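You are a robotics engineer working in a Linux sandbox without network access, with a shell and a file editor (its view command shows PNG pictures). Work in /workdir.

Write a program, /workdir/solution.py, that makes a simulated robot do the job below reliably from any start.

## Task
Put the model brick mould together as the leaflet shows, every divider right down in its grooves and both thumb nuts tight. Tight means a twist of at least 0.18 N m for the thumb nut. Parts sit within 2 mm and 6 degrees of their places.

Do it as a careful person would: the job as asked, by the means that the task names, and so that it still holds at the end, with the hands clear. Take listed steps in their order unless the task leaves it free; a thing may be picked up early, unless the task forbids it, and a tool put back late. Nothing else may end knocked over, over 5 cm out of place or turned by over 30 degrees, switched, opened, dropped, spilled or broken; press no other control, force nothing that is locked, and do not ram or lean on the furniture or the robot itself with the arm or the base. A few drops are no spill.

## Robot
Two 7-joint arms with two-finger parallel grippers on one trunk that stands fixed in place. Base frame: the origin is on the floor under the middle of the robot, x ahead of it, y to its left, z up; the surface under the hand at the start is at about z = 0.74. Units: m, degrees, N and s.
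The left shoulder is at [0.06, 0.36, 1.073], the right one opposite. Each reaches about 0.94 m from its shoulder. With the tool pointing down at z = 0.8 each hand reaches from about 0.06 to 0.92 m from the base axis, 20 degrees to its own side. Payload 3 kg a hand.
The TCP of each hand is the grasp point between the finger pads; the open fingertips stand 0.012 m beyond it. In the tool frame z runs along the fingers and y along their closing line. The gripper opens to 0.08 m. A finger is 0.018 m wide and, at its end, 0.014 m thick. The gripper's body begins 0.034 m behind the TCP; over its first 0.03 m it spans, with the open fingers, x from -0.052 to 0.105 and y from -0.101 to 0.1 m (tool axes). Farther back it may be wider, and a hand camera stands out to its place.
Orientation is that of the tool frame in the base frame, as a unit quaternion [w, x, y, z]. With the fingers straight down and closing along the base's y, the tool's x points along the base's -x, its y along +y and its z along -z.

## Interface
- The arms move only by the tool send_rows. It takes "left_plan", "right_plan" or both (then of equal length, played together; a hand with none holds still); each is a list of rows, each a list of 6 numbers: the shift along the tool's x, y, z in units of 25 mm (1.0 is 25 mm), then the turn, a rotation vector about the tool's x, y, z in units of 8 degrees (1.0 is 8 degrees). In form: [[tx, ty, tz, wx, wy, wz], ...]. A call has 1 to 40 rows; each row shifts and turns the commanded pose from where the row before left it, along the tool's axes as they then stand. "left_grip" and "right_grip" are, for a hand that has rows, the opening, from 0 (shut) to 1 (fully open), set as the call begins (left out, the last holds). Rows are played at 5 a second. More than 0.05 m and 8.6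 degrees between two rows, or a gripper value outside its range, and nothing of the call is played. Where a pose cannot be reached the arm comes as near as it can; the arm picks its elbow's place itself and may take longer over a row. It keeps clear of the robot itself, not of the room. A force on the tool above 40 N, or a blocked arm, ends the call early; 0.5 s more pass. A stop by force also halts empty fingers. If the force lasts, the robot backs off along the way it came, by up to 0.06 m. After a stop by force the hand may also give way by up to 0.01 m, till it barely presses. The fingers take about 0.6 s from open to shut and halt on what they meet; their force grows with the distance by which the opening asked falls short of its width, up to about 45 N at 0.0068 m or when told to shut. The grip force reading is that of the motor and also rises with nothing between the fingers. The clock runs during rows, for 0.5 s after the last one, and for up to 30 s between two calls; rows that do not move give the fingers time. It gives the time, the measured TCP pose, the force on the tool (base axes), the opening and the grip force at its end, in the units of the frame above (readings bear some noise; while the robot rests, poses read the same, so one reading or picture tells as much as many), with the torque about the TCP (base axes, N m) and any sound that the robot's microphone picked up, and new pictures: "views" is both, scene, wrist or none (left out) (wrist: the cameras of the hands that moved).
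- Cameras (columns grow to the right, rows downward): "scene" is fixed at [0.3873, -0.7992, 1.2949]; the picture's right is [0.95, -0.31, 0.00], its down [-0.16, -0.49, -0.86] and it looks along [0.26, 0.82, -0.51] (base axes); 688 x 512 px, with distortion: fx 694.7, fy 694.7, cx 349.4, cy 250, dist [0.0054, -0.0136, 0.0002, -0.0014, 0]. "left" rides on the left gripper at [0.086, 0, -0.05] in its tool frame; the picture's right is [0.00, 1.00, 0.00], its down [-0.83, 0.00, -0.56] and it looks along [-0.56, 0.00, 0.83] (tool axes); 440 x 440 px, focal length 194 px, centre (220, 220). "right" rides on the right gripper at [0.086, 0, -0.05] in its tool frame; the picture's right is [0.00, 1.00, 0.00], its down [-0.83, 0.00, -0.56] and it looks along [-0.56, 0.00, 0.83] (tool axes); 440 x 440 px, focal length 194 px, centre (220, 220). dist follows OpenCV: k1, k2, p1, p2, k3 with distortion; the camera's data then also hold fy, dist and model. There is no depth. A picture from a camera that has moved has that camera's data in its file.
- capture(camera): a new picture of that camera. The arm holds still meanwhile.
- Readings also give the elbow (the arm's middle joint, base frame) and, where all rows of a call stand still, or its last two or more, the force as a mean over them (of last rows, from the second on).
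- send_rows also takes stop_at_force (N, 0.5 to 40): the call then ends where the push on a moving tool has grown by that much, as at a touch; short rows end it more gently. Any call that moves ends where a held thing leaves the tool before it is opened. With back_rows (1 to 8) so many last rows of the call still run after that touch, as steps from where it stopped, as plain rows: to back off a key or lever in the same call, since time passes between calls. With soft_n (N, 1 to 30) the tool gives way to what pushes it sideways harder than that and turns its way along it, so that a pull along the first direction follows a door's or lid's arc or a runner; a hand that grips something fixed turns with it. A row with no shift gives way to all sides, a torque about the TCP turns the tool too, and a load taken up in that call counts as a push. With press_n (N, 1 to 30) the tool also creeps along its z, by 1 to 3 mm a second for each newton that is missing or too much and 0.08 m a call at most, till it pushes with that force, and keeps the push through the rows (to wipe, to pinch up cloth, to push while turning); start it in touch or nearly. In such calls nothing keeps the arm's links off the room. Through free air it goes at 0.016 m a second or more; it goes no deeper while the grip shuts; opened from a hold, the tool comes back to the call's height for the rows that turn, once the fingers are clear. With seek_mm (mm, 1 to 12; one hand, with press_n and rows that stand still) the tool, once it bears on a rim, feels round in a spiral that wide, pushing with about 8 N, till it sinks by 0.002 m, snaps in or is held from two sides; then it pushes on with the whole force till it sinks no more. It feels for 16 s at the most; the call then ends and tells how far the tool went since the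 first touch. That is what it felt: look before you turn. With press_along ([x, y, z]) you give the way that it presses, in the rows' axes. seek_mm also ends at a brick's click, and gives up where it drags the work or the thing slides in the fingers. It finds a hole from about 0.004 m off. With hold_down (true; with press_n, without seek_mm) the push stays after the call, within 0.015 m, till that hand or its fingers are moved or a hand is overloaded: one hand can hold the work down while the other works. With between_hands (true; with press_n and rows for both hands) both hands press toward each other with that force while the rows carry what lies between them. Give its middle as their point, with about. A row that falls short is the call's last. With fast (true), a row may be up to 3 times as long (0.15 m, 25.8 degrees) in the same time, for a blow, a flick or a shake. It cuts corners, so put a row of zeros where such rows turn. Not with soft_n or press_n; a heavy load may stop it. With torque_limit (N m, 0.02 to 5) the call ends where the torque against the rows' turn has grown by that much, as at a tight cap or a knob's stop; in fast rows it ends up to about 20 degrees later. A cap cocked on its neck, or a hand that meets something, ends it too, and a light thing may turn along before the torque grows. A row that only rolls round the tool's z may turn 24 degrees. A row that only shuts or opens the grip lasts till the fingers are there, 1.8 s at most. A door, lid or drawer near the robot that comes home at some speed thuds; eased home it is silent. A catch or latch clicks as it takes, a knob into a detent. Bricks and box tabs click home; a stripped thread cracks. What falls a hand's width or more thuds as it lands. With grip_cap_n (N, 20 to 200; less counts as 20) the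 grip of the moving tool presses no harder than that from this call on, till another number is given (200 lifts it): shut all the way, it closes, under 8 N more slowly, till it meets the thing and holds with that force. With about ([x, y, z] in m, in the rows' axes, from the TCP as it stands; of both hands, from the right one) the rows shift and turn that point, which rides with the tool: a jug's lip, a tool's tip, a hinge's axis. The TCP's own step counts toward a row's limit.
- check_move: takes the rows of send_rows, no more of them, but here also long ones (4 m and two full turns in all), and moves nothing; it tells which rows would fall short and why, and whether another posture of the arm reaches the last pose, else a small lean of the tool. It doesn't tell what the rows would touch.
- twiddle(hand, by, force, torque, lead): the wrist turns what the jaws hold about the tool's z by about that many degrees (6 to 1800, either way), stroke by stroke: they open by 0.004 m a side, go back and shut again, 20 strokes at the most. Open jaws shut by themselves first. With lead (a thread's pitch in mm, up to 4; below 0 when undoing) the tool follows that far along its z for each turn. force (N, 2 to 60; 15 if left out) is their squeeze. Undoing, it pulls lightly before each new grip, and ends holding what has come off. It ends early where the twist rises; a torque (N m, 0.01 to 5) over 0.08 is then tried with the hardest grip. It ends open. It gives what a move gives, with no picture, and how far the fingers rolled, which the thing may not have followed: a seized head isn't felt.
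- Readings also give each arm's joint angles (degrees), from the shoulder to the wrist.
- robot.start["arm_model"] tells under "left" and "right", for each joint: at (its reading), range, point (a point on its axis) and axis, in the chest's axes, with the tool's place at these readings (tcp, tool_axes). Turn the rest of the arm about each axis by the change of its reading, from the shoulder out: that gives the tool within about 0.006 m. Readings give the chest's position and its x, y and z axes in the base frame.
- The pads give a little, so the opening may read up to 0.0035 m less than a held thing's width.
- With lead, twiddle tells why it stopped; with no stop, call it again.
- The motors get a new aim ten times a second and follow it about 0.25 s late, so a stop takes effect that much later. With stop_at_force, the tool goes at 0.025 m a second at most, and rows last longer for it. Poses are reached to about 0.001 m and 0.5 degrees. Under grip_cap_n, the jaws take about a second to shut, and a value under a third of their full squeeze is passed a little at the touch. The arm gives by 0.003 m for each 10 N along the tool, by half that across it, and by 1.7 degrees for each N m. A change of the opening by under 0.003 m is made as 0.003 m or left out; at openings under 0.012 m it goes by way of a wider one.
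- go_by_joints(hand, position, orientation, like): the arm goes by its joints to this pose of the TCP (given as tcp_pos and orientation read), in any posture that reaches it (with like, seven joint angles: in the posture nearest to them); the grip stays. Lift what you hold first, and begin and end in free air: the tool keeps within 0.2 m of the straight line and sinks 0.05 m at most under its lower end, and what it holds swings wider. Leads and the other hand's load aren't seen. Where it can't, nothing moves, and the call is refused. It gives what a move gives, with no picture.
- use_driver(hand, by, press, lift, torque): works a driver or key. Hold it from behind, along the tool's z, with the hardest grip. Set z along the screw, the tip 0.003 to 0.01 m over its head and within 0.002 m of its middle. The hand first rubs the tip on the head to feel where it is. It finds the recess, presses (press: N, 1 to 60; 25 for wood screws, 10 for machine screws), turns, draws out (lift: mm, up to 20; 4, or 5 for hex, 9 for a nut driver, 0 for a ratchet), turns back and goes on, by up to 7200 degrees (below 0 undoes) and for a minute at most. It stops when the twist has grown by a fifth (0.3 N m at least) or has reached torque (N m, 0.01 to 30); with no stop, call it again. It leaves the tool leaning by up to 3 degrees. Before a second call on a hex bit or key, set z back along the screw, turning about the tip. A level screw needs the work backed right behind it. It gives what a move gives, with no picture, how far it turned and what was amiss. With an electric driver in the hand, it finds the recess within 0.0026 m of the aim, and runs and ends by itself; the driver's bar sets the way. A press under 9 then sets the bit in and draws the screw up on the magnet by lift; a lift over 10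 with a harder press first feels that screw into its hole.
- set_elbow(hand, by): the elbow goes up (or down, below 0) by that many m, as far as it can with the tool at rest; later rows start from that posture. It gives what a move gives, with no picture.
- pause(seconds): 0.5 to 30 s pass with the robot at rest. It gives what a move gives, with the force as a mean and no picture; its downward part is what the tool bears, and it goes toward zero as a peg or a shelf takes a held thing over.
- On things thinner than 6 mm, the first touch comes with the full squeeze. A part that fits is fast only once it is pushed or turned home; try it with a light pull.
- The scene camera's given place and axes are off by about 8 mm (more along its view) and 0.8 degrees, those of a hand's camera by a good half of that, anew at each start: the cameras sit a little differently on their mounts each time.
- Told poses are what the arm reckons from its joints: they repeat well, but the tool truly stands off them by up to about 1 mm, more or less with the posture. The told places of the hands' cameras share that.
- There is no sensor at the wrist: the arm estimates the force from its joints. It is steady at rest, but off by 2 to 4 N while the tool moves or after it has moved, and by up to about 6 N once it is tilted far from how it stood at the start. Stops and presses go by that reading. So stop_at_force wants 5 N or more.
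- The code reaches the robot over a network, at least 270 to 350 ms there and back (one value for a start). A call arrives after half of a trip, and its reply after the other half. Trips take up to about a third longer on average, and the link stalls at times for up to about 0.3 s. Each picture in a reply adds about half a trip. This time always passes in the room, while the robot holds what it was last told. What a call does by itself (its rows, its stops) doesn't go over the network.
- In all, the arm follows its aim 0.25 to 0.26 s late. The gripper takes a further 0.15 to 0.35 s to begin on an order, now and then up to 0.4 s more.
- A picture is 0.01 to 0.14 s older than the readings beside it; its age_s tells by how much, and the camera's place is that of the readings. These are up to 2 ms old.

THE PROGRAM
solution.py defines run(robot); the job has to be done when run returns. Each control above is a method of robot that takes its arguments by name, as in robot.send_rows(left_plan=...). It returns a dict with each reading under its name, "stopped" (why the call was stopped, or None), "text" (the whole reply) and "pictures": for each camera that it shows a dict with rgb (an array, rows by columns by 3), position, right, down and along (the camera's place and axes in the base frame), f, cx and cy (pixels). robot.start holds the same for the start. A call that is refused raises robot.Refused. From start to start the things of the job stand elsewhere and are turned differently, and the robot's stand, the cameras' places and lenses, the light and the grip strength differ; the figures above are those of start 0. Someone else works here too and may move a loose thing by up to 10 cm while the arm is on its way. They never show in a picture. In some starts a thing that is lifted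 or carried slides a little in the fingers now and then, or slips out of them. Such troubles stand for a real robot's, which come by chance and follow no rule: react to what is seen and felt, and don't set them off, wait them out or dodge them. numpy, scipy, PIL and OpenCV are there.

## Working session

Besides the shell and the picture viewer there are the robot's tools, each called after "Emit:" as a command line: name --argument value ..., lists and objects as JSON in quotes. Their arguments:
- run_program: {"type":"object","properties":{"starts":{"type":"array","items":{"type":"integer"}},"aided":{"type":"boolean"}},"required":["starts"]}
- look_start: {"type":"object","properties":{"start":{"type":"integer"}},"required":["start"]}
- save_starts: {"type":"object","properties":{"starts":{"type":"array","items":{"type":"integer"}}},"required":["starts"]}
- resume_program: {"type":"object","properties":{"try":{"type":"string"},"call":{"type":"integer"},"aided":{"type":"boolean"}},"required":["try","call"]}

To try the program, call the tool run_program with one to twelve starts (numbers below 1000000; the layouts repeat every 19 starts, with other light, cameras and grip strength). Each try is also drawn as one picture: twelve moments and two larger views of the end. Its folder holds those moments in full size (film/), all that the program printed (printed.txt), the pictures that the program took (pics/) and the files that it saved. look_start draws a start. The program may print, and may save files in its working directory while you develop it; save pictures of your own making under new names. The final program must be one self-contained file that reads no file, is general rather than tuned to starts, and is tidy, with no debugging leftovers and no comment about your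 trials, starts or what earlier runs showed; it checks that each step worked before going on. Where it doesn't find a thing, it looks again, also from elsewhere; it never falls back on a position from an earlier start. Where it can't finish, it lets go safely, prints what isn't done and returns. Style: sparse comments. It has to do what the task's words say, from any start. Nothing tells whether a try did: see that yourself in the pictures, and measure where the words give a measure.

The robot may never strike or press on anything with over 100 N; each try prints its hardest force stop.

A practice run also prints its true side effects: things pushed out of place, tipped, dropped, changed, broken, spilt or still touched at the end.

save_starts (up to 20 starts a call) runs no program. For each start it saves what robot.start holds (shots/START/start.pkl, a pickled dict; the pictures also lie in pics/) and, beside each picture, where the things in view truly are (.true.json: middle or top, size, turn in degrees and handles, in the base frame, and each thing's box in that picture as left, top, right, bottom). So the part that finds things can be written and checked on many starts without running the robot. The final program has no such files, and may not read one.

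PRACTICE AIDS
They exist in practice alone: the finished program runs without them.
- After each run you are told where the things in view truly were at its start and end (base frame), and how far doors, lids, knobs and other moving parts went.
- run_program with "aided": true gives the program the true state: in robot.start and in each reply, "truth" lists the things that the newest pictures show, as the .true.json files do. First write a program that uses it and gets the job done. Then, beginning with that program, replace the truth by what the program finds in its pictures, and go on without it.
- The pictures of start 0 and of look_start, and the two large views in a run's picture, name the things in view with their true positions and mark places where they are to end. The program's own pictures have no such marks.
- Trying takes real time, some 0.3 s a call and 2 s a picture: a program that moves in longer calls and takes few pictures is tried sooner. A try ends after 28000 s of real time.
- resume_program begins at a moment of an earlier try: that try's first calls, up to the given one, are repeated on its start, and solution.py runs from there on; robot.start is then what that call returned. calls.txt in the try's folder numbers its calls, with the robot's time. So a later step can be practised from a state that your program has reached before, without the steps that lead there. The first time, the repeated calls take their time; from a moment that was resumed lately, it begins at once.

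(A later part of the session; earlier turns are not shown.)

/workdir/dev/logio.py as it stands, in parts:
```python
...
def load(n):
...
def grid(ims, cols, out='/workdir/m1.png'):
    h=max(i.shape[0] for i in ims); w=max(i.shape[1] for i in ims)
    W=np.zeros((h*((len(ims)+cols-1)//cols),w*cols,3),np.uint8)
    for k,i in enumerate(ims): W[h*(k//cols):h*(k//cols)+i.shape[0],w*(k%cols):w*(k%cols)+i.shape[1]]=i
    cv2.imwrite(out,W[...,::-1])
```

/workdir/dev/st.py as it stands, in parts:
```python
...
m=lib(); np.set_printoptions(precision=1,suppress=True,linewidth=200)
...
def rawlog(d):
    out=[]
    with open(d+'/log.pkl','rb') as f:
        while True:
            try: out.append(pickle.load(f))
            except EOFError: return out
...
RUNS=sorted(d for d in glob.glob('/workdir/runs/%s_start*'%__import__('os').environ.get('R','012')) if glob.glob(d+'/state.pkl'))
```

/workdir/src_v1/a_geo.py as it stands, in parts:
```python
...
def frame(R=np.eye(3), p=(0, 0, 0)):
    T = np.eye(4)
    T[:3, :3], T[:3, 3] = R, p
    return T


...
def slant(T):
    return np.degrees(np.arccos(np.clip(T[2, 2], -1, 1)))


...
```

View /workdir/m1.png

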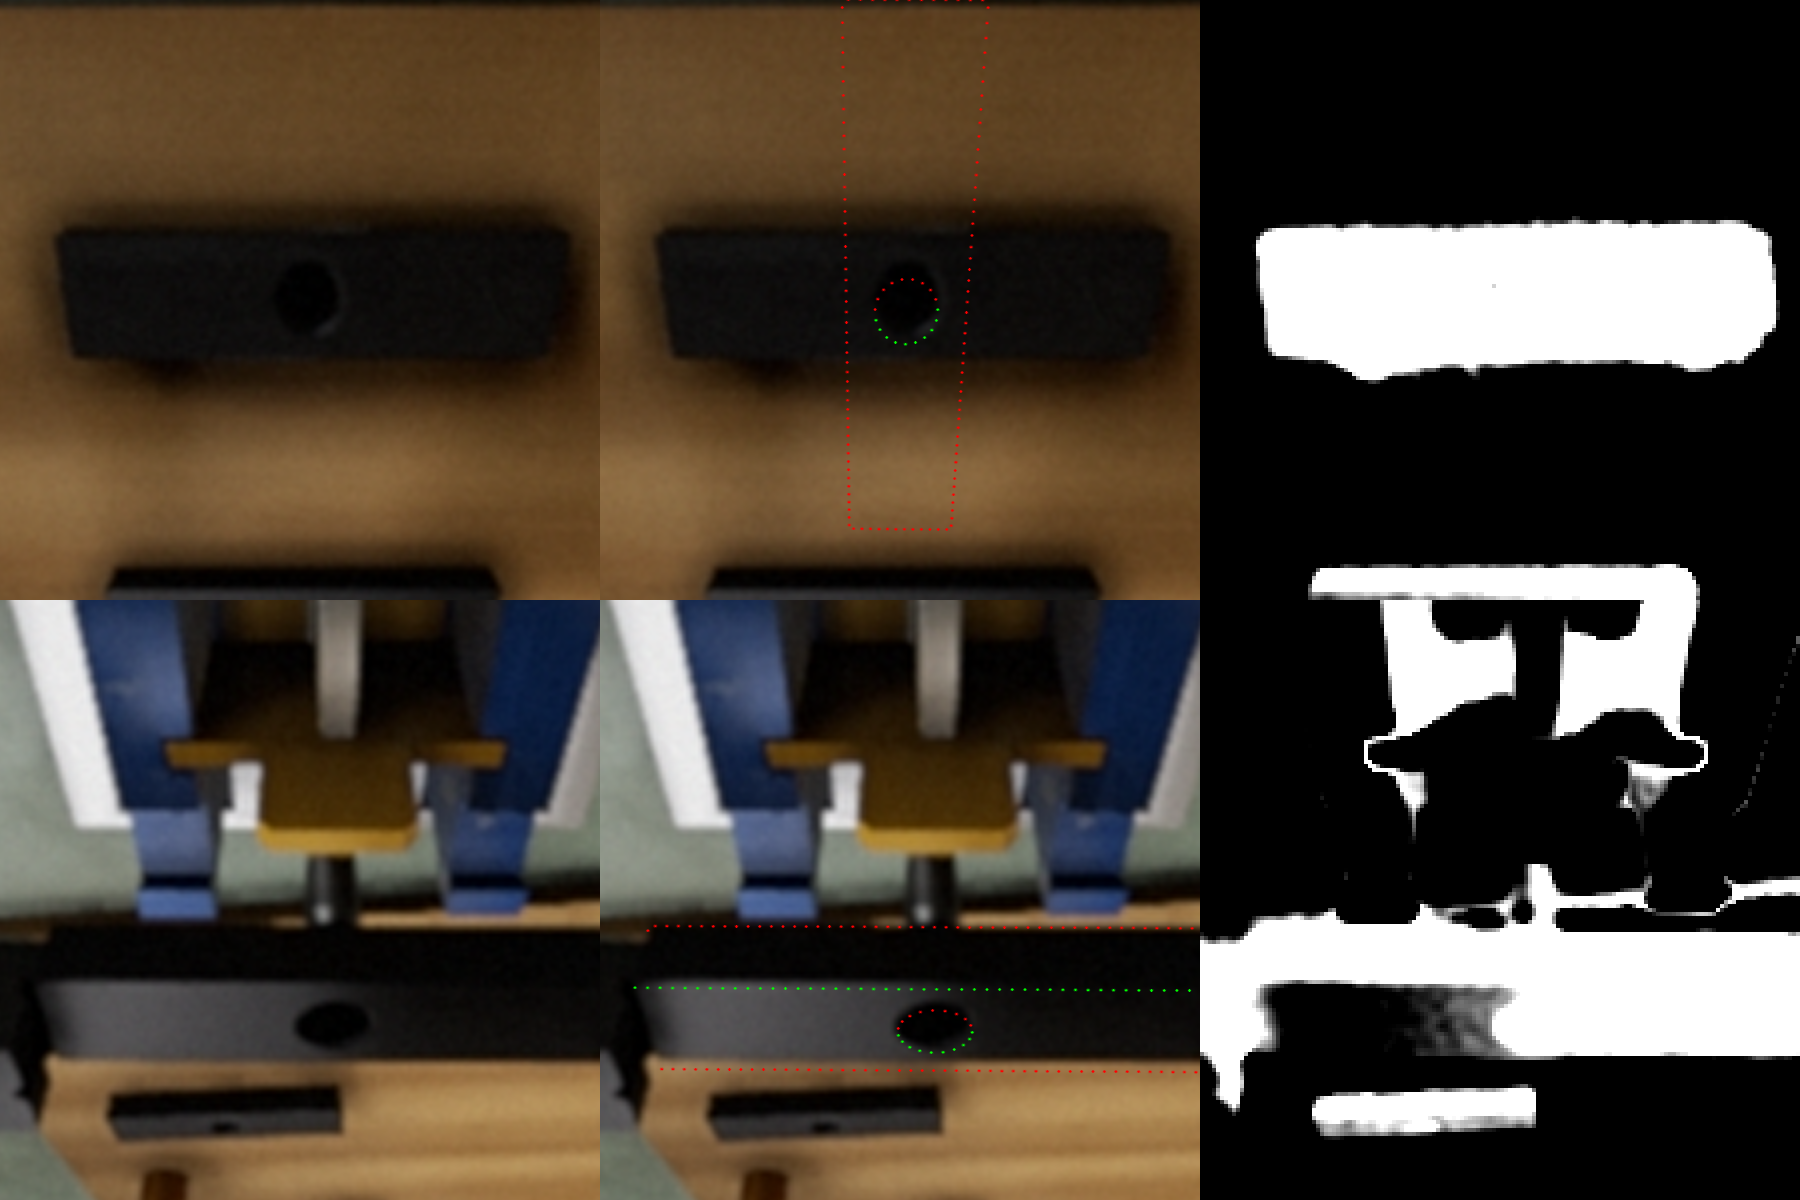

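```bash
cd /workdir; grep -n -A60 '== nut' runs/012_start31/dbg.txt | grep -v -E ' load | plate |near' | cut -c1-200 | head -50; grep -A14 'slipped' runs/012_start23/dbg.txt | cut -c1-200; grep -B3 -A14 'slipped' runs/012_start21/dbg.txt | cut -c1-200
```

```text
303:== nut right direct 828.50
304-pick nut right 384 True q 0.79 [ 0.8  0.4  0.3  0.   0.  -0. ] hand [ 598.2 -246.2  773.6   64.2   -0.    -0. ] open 41.40 [ 0.   0.  25.5]
306-  shut left 1.6 25.60 rival -0.19
313-  stop right 944.10 [1.3 1.2 8.9] [-1.2, 0.8, 0.7] 25.60 stopped in row 8 (right hand): the force on the tool changed by as much as was asked; the 
317-  depth [-0.3 -0.1  8. ] F [-1.2, 0.8, 0.7]
318-  twiddle 1008.00 378.00 None [665.2 -12.7 817.9]
319-  twiddle 1073.30 541.00 None [665.6 -13.  816.2]
320-  twiddle 1138.00 540.00 None [665.1 -12.6 814.5]
321-  twiddle 1205.80 659.00 None [665.5 -12.8 811.6]
322-  twiddle 1268.10 521.00 None [665.5 -13.3 810.6]
324-!! the nut is not right down
325:== nut right direct 1276.90
326-  stop right 1281.50 [  0.8 -15.9  -4.7] [-2.7, 0.6, 0.0] 41.80 None
327-pick nut right 411 False q 0.52 [-0.9  0.7  2.4 -2.5 -2.4  0. ] hand [664.  -14.6 812.4  87.4   2.4  -1.5] open 41.40 [ 0.  -0.  25.5]
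329-  shut left 1.8 25.60 rival 0.10
330-  twiddle 1321.60 175.00 the twist at the wrist rose to the torque asked for [663.9 -14.2 811.8]
332:== nut right stage 1330.10
333-pick nut right 426 True q 0.77 [-1.6  0.1 -0.3  0.  -0.  -0. ] hand [ 661.9 -291.7  773.6   65.1   -0.    -0. ] open 41.40 [ 0.  -0.  25.5]
335-  shut left 1.9 25.60 rival -0.06
337-  stop right 1359.80 [0.6 0.4 5.8] [-1.1, -0.8, 0.5] 25.60 stopped in row 13 (right hand): the force on the tool changed by as much as was asked; the
338-down nut [470.  30. 740.] 0.00 [469.6  30.1 764.5   0.   -0.2  -2.1] left 5.9
339:== nut left direct 917.50
340-pick nut left 441 True q 0.57 [ 1.   0.4  0.1  0.   0.  -0. ] hand [470.   30.  765.5 -90.    0.    0. ] open 41.40 [ 0.   0.  25.5]
342-  shut left 1.2 25.60 rival 0.08
347-  stop left 1397.10 [ 0.9 -0.9  8.8] [-0.4, 3.1, 1.4] 25.60 stopped in row 8 (left hand): the force on the tool changed by as much as was asked; the c
350-  depth [-0.7  0.2  6.9] F [-0.4, 3.1, 1.4]
351-  twiddle 1465.30 1080.00 None [672.4 181.4 823.4]
352-  twiddle 1526.90 890.00 None [670.8 181.  826.4]
353-  twiddle 1568.00 180.00 it turns too hard, or the strokes slip, at about 0.26 N m [670.4 180.8 825.6]
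355-!! the nut is not right down
356:== nut left direct 1576.20
357-pick nut left 466 False q 0.64 [ 1.7 -0.5  4.  -3.5  4.  -0. ] hand [669.1 181.1 811.  -62.1   1.6   0.3] open 41.40 [ 0.  -0.  25.5]
359-  shut left 1.5 25.60 rival -0.25
360-  twiddle 1625.30 235.00 the twist at the wrist rose to the torque asked for [672.  180.9 815.1]
!! the divider slipped out of the fingers
search divider [670.9 181.7 850.3]
found divider [676.4 207.6 749.3] 105 hull 0.84 q 0.71
!! the divider is out of reach
search divider [676.4 207.6 749.3]
found divider [676.4 207.3 749.5] 105 hull 0.83 q 0.73
!! the divider is out of reach
search divider [676.4 207.3 749.5]
found divider [676.6 207.5 749.5] 105 hull 0.83 q 0.73
!! the divider is out of reach
search divider [676.6 207.5 749.5]
found divider [676.6 207.5 749.3] 105 hull 0.84 q 0.74
!! the divider is out of reach
search divider [676.6 207.5 749.3]
found divider [676.6 207.5 749.2] 105 hull 0.84 q 0.72
  near q 0.60 0.55 [-0.2  0.6  0.3  0.3 -0.   0.1] [-0.1 -0.1  0.8  0.4 -0.   0.1]
  shut left 1.4 19.40 rival 0.24
  stop left 423.00 [-5.2 80.  -1.3] [-1.7, 0.8, 0.1] 0.00 stopped in row 11 (left hand): the held thing left the tool; the commanded pose is now the
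!! the divider slipped out of the fingers
search divider [642.4 148.3 849. ]
found divider [639.2 143.6 751.1] 95 hull 0.79 q 0.72
== divider left stage 433.60
pick divider left 191 False q 0.73 [ 1.7  1.9 -0.5 -0.2  0.3  0.9] hand [639.2 146.  756.6  89.6   0.1  23.2] open 45 [-0.   6.  19.5]
  near q 0.74 0.72 [ 0.3  0.3 -0.4 -0.8  0.2  0.1] [-0.   0.  -0.2 -0.6  0.1 -0.1]
  shut left 1.5 38.10 rival -0.14
  load 199 [ 0.1  0.1 -1.4  0.4  0.5 -0.7] q 0.40
  stop left 471.70 [-0.3 -1.3 14. ] [-0.8, -0.1, 0.6] 38.10 stopped in row 8 (left hand): the force on the tool changed by as much as was asked; the c
down divider [450.5  30.  742. ] 90.00 [469.8  29.3 746.8 -90.4   0.6  -0.5] left 14.0
== divider right pass 271.60
pick divider right 206 True q 0.89 [-2.1  0.9 -2.9 -0.  -0.3 -0. ] hand [459.5  30.  752.7  -0.    0.    0. ] open 61 [ 0.  10.7  9. ]
  near q 0.87 0.87 [-0.1 -0.3  0.2 -0.  -0.2 -0. ] [-0.1 -0.1 -0.  -0.  -0.1 -0. ]
  shut left 1.8 44.00 rival -0.14
  load 214 [ 0.2  0.   1.   0.  -0.2  0.3] q 0.76
```

```bash
cd /workdir/dev; python3 - <<'E'
from st import *
L=rawlog('/workdir/runs/012_start23'); c=[i for i,(n,k,r) in enumerate(L) if n=='capture'][-4:]
grid([cv2.resize(cv2.imdecode(list(L[i][2]['pictures'].values())[0]['rgb'],1)[:340],None,fx=1.5,fy=1.5) for i in c[1:]],3)
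print([t for t in L[c[-1]][2]['truth'] if 'divider' in t['name']])
E
```

```text
[{'name': 'mould divider', 'centre': [0.578, 0.399, 0.769], 'size': [0.045, 0.004, 0.039], 'yaw': -92.0, 'tilt': 0, 'foot_top_z': [0.75, 0.789]}, {'name': 'mould divider', 'centre': [0.679, 0.028, 0.777], 'size': [0.045, 0.004, 0.039], 'yaw': 180.0, 'tilt': 0, 'foot_top_z': [0.758, 0.797]}, {'name': 'mould divider', 'centre': [0.677, 0.206, 0.749], 'size': [0.045, 0.004, 0.039], 'yaw': -151.0, 'tilt': 106, 'foot_top_z': [0.738, 0.76]}, {'name': 'mould divider', 'centre': [0.679, -0.011, 0.777], 'size': [0.045, 0.004, 0.039], 'yaw': 180.0, 'tilt': 0, 'foot_top_z': [0.758, 0.797]}, {'name': 'mould divider', 'centre': [0.68, 0.065, 0.777], 'size': [0.045, 0.004, 0.039], 'yaw': -180.0, 'tilt': 0, 'foot_top_z': [0.758, 0.797]}, {'name': 'divider parts board', 'centre': [0.685, 0.335, 0.75], 'size': [0.25, 0.29, 0.02], 'yaw': -92.0, 'tilt': 0, 'foot_top_z': [0.74, 0.76]}]
```

View /workdir/m1.png

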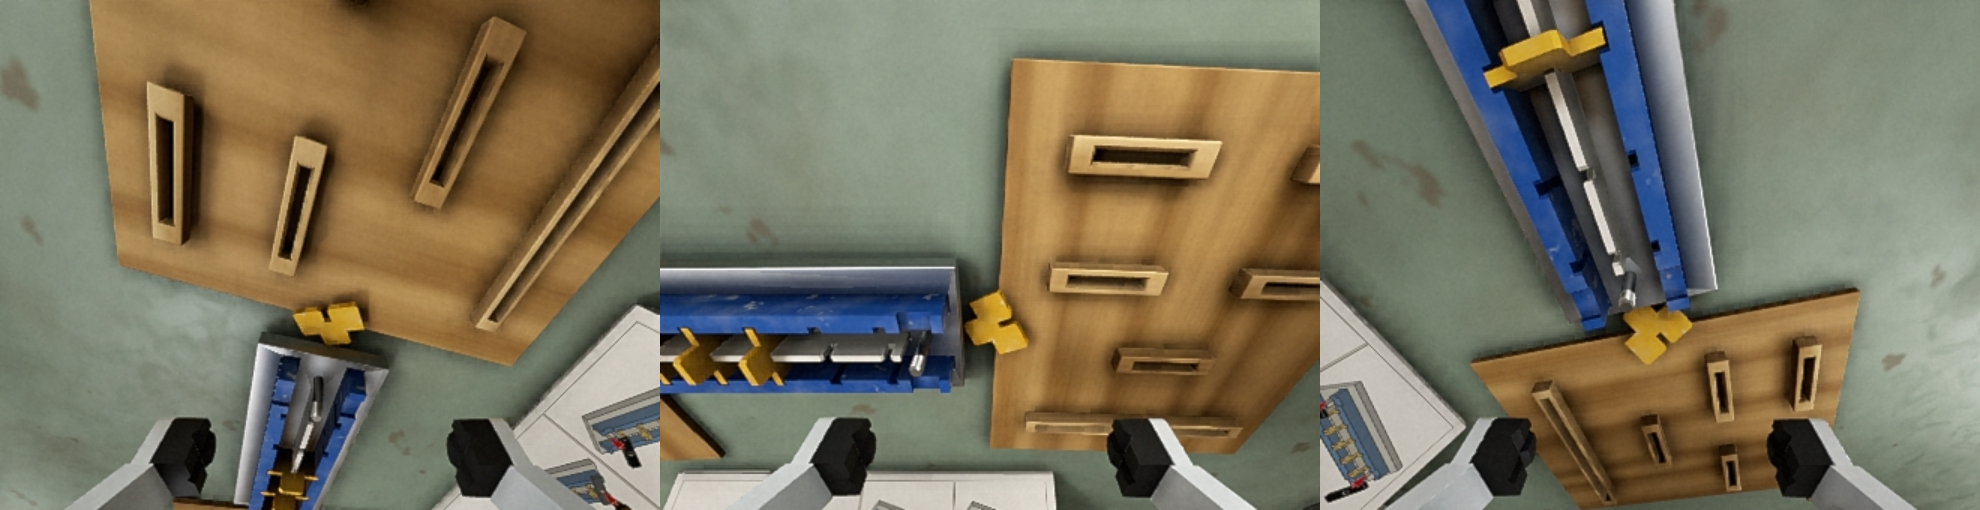

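```bash
cd /workdir/dev; python3 - <<'E'
from st import *
for d in RUNS:
  L=rawlog(d)
  for i,(n,k,r) in enumerate(L):
    if n=='twiddle':
        h=k['hand']; p=next(L[j][2] for j in range(i-1,0,-1) if h+'_tcp_pos' in L[j][2])
        first=L[i-1][0]!='twiddle'
        w,*xyz=r[h+'_orientation']; T=m.frame(m.Rotation.from_quat([*xyz,w]).as_matrix())
        if d[-2:] in('31','29','22','35'): print(d[-2:],i,h[0],r['fingers rolled'],r['strokes'],'d',(np.array(r[h+'_tcp_pos'])-p[h+'_tcp_pos'])*1000,'slant %.1f'%m.slant(T@m.DOWN),p[h+'_joint angles'] if first else '',r[h+'_joint angles'],(r['stopped'] or '')[:20])
print(L[i][2]['text'][:50]); L=rawlog('/workdir/runs/012_start31'); print([r['text'] for n,k,r in L if n=='twiddle'][0][-700:])
print(L[0][2]['arm_model']['left'])
E
```

```text
22 281 r 1060.0 7 d [ 0.1  1.1 -4.2] slant 0.3 [2.7, 45.0, 31.7, 99.5, -31.6, 44.4, -19.4] [42.5, 40.6, -12.3, 100.4, 12.2, 40.1, 115.9] 
22 282 r 900.0 6 d [ 0.2  1.1 -2.8] slant 0.4  [44.4, 41.5, -14.3, 99.7, 14.2, 40.9, 115.0] 
22 283 r 220.0 4 d [-0.3 -0.5 -0.4] slant 0.2  [16.0, 41.9, 16.8, 99.6, -17.1, 41.3, -31.8] the twist at the wri
22 321 l 1040.0 7 d [ 2.  -2.5 -3. ] slant 0.8 [-115.7, -61.1, 121.8, 96.4, 59.8, 59.6, -65.6] [-122.3, -53.6, 132.5, 97.4, 48.2, 51.4, -200.5] 
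22 322 l 900.0 6 d [-0.8  0.1 -3.5] slant 0.5  [-122.2, -54.1, 132.4, 97.5, 49.9, 51.4, -202.2] 
22 323 l 262.0 4 d [ 0.1 -0.2 -1.4] slant 0.2  [-115.4, -62.6, 121.7, 96.0, 61.6, 59.2, -111.2] the twist at the wri
29 538 r 1070.0 7 d [ 0.  -0.5 -3.8] slant 1.8 [4.2, 51.6, 33.2, 88.5, -33.1, 49.0, -29.8] [41.3, 46.1, -11.8, 90.6, 13.3, 42.9, 114.8] 
29 539 r 900.0 6 d [-0.3 -0.4 -3.8] slant 1.7  [43.2, 46.8, -14.0, 90.4, 15.4, 43.0, 113.9] 
29 540 r 220.0 4 d [-0.2 -0.8 -0.6] slant 1.6  [15.5, 47.7, 18.5, 90.2, -18.7, 43.8, -41.7] the twist at the wri
29 578 l 1020.0 7 d [ 1.9 -2.  -3.5] slant 0.5 [-119.2, -58.6, 124.4, 97.8, 57.4, 56.8, -88.0] [-124.9, -53.1, 132.9, 98.4, 49.2, 51.1, -204.8] 
29 579 l 900.0 6 d [-1.3  0.4 -4.2] slant 0.6  [-124.2, -54.4, 131.7, 98.0, 51.2, 52.3, -206.3] 
29 580 l 270.0 4 d [ 6.6 -1.  -0.9] slant 0.5  [-117.8, -64.6, 120.2, 94.7, 63.0, 61.2, -98.8] the twist at the wri
31 400 r 378.0 9 d [ 0.   1.2 -1.6] slant 0.5 [163.6, -71.8, -114.5, 85.7, -68.2, 68.6, -27.0] [163.9, -70.5, -116.1, 86.4, -66.9, 66.3, 110.4] 
31 401 r 541.0 8 d [ 0.4 -0.3 -1.7] slant 1.1  [163.9, -70.4, -116.6, 86.4, -66.2, 65.6, 110.5] 
31 402 r 540.0 8 d [-0.5  0.4 -1.7] slant 1.6  [164.0, -69.6, -117.6, 87.2, -65.5, 63.8, 111.0] 
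31 403 r 659.0 8 d [ 0.4 -0.2 -2.9] slant 2.0  [163.9, -70.0, -117.7, 87.3, -65.8, 63.3, 110.7] 
31 404 r 521.0 7 d [ 0.  -0.5 -1. ] slant 1.7  [163.6, -70.9, -116.7, 86.9, -67.0, 64.4, 90.7] 
31 419 r 175.0 4 d [-0.9 -0.9 -0.3] slant 0.3 [159.1, -85.7, -101.1, 85.8, -85.0, 78.8, -23.4] [160.1, -81.6, -105.1, 85.7, -80.4, 75.9, -82.9] the twist at the wri
31 457 l 1080.0 7 d [-0.9 -0.3  3. ] slant 0.8 [-11.9, 40.8, 30.0, 105.5, -29.5, 41.6, -27.8] [-25.3, 47.8, 45.8, 104.6, -46.6, 47.8, -198.6] 
31 458 l 890.0 6 d [-1.6 -0.4  3. ] slant 0.9  [-23.4, 45.5, 43.2, 105.6, -43.2, 45.8, -190.9] 
31 459 l 180.0 4 d [-0.4 -0.2 -0.8] slant 1.3  [-1.0, 36.2, 18.1, 108.0, -18.2, 37.3, -60.6] it turns too hard, o
31 474 l 235.0 4 d [ 0.8 -0.7  3.7] slant 0.4 [3.8, 37.4, 12.9, 107.1, -12.9, 36.6, -37.4] [2.1, 37.6, 14.9, 106.4, -15.2, 38.2, -47.0] the twist at the wri
35 282 r 1060.0 7 d [-0.5  0.4 -3.3] slant 0.6 [19.2, 53.8, 15.1, 75.6, -15.3, 52.3, -37.4] [39.7, 54.3, -13.1, 74.6, 13.5, 53.3, 108.9] 
35 283 r 900.0 6 d [ 0.1 -0.8 -2.7] slant 0.5  [39.5, 54.1, -12.8, 75.4, 13.8, 52.1, 108.8] 
35 284 r 209.0 4 d [ 0.1  0.6 -1. ] slant 0.2  [16.9, 55.3, 18.5, 74.9, -19.0, 52.9, -56.1] the twist at the wri
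35 322 l 1020.0 7 d [-0.1 -0.1 -3.7] slant 0.6 [-115.4, -50.1, 127.0, 109.6, 53.0, 49.4, -91.6] [-121.1, -45.1, 134.3, 110.8, 46.0, 43.9, -209.2] 
35 323 l 890.0 6 d [-0.9  0.3 -2.4] slant 1.2  [-119.5, -46.3, 132.8, 111.1, 49.2, 43.9, -201.8] 
35 324 l 272.0 5 d [-0.1 -0.2 -1.6] slant 0.4  [-110.2, -57.6, 120.1, 108.8, 62.8, 54.8, -99.1] the twist at the wri
time: 1040.2
left_tcp_pos: [0.4294, 0.4804, 0.9978
left_torque: [-0.2, 0.14, 0.1]
left_finger_gap: 0.08
left_grip_force: 0.1
left_joint angles: [-42.7, -24.4, 25.3, 153.1, 13.3, 49.8, -28.0]
left_elbow: [0.0381, 0.291, 1.3918]
right_tcp_pos: [0.6652, -0.0127, 0.8164]
right_orientation: [-0.001, 0.419, 0.908, 0.004]
right_ft_force: [-1.0, -1.2, 0.1]
right_mean force: [-0.54, -0.25, -0.03]
right_torque: [0.18, -0.03, 0.12]
right_finger_gap: 0.0398
right_grip_force: 0.1
right_joint angles: [163.9, -70.5, -116.1, 86.4, -66.9, 66.3, 110.4]
right_elbow: [0.3781, -0.3753, 1.1439]
chest position: [-0.0, 0.0002, 1.073]
chest axes: [[1.0, 0.0, 0.0], [0.0, 1.0, 0.0], [0.0, 0.0, 1.0]]
stops so far: 1, the hardest at 40 N
fingers rolled: 378.0
strokes: 9
{'at': [5.3, 8.12, 3.84, 120.87, -0.8, 50.87, 9.61], 'range': [[-164.0, 164.0], [-99.0, 99.0], [-164.0, 164.0], [6.0, 174.0], [-164.0, 164.0], [-33.0, 179.0], [-209.0, 119.0]], 'point': [[0.06, 0.36, 0.0], [0.06, 0.36, 0.0], [0.1045, 0.3559, 0.3128], [0.1851, 0.3429, 0.3012], [0.5308, 0.2858, 0.1238], [0.5308, 0.2858, 0.1238], [0.6179, 0.2712, 0.017]], 'axis': [[0.0, 0.0, -1.0], [0.0923, 0.9957, 0.0], [-0.1407, 0.013, -0.99], [0.1581, 0.9874, -0.0095], [-0.7667, 0.1288, 0.629], [0.1668, 0.986, 0.0014], [-0.0028, -0.0009, 1.0]], 'slides': [False, False, False, False, False, False, False], 'tcp': [0.6182, 0.2713, -0.083], 'tool_axes': [[-1.0, -0.0002, -0.0028], [-0.0002, 1.0, 0.0009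], [0.0028, 0.0009, -1.0]]}
```

```bash
cd /workdir/dev; python3 - <<'E'
from st import *
for d in RUNS+sorted(glob.glob('/workdir/runs/011_*')):
  L=rawlog(d); out=[]
  for h in('right','left'):
    prev=None
    for i,(n,k,r) in enumerate(L):
        if h+'_joint angles' in r:
            q=r[h+'_joint angles']; f=abs(q[0])>90
            if prev and f!=prev[0]: out.append('%s %d %s %s>%s %s>%s'%(h[0],i,'FLIP' if f else 'back',(np.array(prev[2])*1000).astype(int),(np.array(r[h+'_tcp_pos'])*1000).astype(int),np.array(prev[1][:3]).astype(int),np.array(q[:3]).astype(int)))
            prev=(f,q,r[h+'_tcp_pos'])
  print(d[-11:],len(out),*out[:3],sep=' | ')
print([L[0][2][h+'_joint angles'] for h in('left','right')])
E
```

```text
012_start21 | 4 | r 230 FLIP [500 -76 954]>[ 431 -480  998] [-64  69  82]>[-134   45  117] | r 264 back [ 431 -480  998]>[ 629 -125  821] [-134   45  117]>[-31  56  59] | l 109 FLIP [430 478 998]>[686  -8 851] [-60 -29  43]>[-108  -52  137]
012_start22 | 6 | l 59 FLIP [655  60 821]>[430 479 996] [-17  57  53]>[-141   37  123] | l 121 back [430 479 996]>[712 296 845] [-140   38  123]>[-33  46  45] | l 221 FLIP [690 146 835]>[430 480 997] [-22  46  43]>[-141   37  123]
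012_start23 | 2 | l 61 FLIP [679  49 820]>[427 478 997] [-11  57  48]>[-142   37  125] | l 228 back [669 175 871]>[431 481 994] [-108  -57  113]>[-72 -35  54]
012_start24 | 0
012_start25 | 3 | l 61 FLIP [675  57 822]>[428 477 997] [-11  55  46]>[-141   38  123] | l 119 back [426 476 998]>[716 284 845] [-141   39  123]>[-31  46  44] | l 241 FLIP [700 -21 840]>[431 478 998] [-3 72 58]>[-140   38  123]
012_start29 | 6 | l 59 FLIP [674  86 822]>[430 479 998] [-18  56  51]>[-141   37  124] | l 424 back [696 176 834]>[431 479 996] [-118  -50  129]>[-75 -38  57] | l 446 FLIP [431 479 997]>[ 618 -204  822] [-75 -38  57]>[-116  -75  137]
012_start31 | 8 | r 347 FLIP [667 -14 840]>[ 431 -479  999] [ 65  48 -39]>[ 120   28 -137] | r 439 back [468  30 792]>[ 429 -479  999] [ 158  -67 -111]>[ 60 -72 -69] | l 69 FLIP [669  68 822]>[430 478 999] [-15  56  49]>[-142   37  124]
012_start35 | 6 | l 59 FLIP [678  93 821]>[427 479 998] [-17  55  49]>[-140   39  123] | l 264 back [650 203 840]>[429 480 999] [-107  -50  121]>[-75 -39  57] | l 310 FLIP [467  30 786]>[467  31 764] [-88 -41 131]>[-90 -44 134]
011_start19 | 7 | l 123 FLIP [430 479 999]>[690 255 846] [-66 -32  48]>[-131  -43  136] | l 223 back [729  89 835]>[430 479 997] [-119  -58  130]>[-77 -41  58] | l 245 FLIP [430 479 997]>[ 580 -233  822] [-77 -40  58]>[-110  -74  134]
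011_start20 | 0
011_start22 | 4 | l 97 FLIP [471  27 793]>[ 428  479 1001] [-9 40 47]>[-139   40  122] | l 207 back [ 428  478 1001]>[709 299 846] [-139   40  122]>[-34  47  46] | l 307 FLIP [688 145 835]>[432 479 997] [-26  49  48]>[-137   41  120]
011_start26 | 4 | l 111 FLIP [430 479 998]>[714 -39 850] [-59 -28  42]>[-113  -56  140] | l 117 back [669 -45 821]>[429 478 997] [-124  -55  150]>[-66 -32  49] | l 141 FLIP [430 478 997]>[692 201 846] [-66 -32  49]>[-126  -46  134]
011_start27 | 4 | l 337 FLIP [428 479 999]>[530  30 819] [-58 -29  41]>[-98 -39 134] | l 357 back [728 146 840]>[428 479 997] [-117  -58  125]>[-78 -41  59] | l 421 FLIP [468  29 781]>[716 170 853] [-86 -44 129]>[-119  -57  123]
011_start29 | 1 | l 67 FLIP [675  85 822]>[431 479 998] [-18  56  51]>[-140   37  123]
011_start31 | 1 | l 59 FLIP [669 172 837]>[429 479 998] [-47  66  65]>[-137   41  120]
011_start35 | 1 | l 97 FLIP [469  31 793]>[429 482 994] [-16  40  49]>[-138   40  120]
[[4.2, 5.3, 1.9, 123.2, -0.2, 51.5, 6.3], [26.0, -5.0, 4.9, 123.4, 0.5, 61.6, 30.7]]
```

```bash
cd /workdir/dev; python3 - <<'E'
from st import *
ims=[]
for d in RUNS[:6]:
    p=rawlog(d)[0][2]['pictures']['scene']; ims.append(cv2.resize(cv2.imdecode(p['rgb'],1),None,fx=.75,fy=.75))
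    if d==RUNS[0]:
        print({k:v for k,v in p.items() if k!='rgb'})
grid(ims,3)
import json
j=json.load(open('/workdir/start0/pics/000_scene.json')); R=np.array([j[k] for k in('right','down','along')]) if 'right' in j else print(j)
for uv in[(68,135),(350,118),(50,510),(650,265)]:
    d=np.array([(uv[0]-349.4)/694.7,(uv[1]-250)/694.7,1])@R; e=np.array(j['position']); print(uv,(e+d*(0.74-e[2])/d[2])*1000)
E
```

```text
{'position': array([ 0.2, -1.1,  1.1]), 'right': array([ 0.9, -0.4,  0. ]), 'down': array([-0.1, -0.2, -1. ]), 'along': array([ 0.4,  0.9, -0.2]), 'f': 694.7, 'cx': 349.4, 'cy': 250.0, 'fy': 694.7, 'dist': array([ 0., -0.,  0., -0.,  0.]), 'model': 'radial', 'age_s': 0.033}
(68, 135) [243.6 733.6 740. ]
(350, 118) [855.1 646.8 740. ]
(50, 510) [ 250.6 -288.5  740. ]
(650, 265) [1089.8  -94.6  740. ]
```

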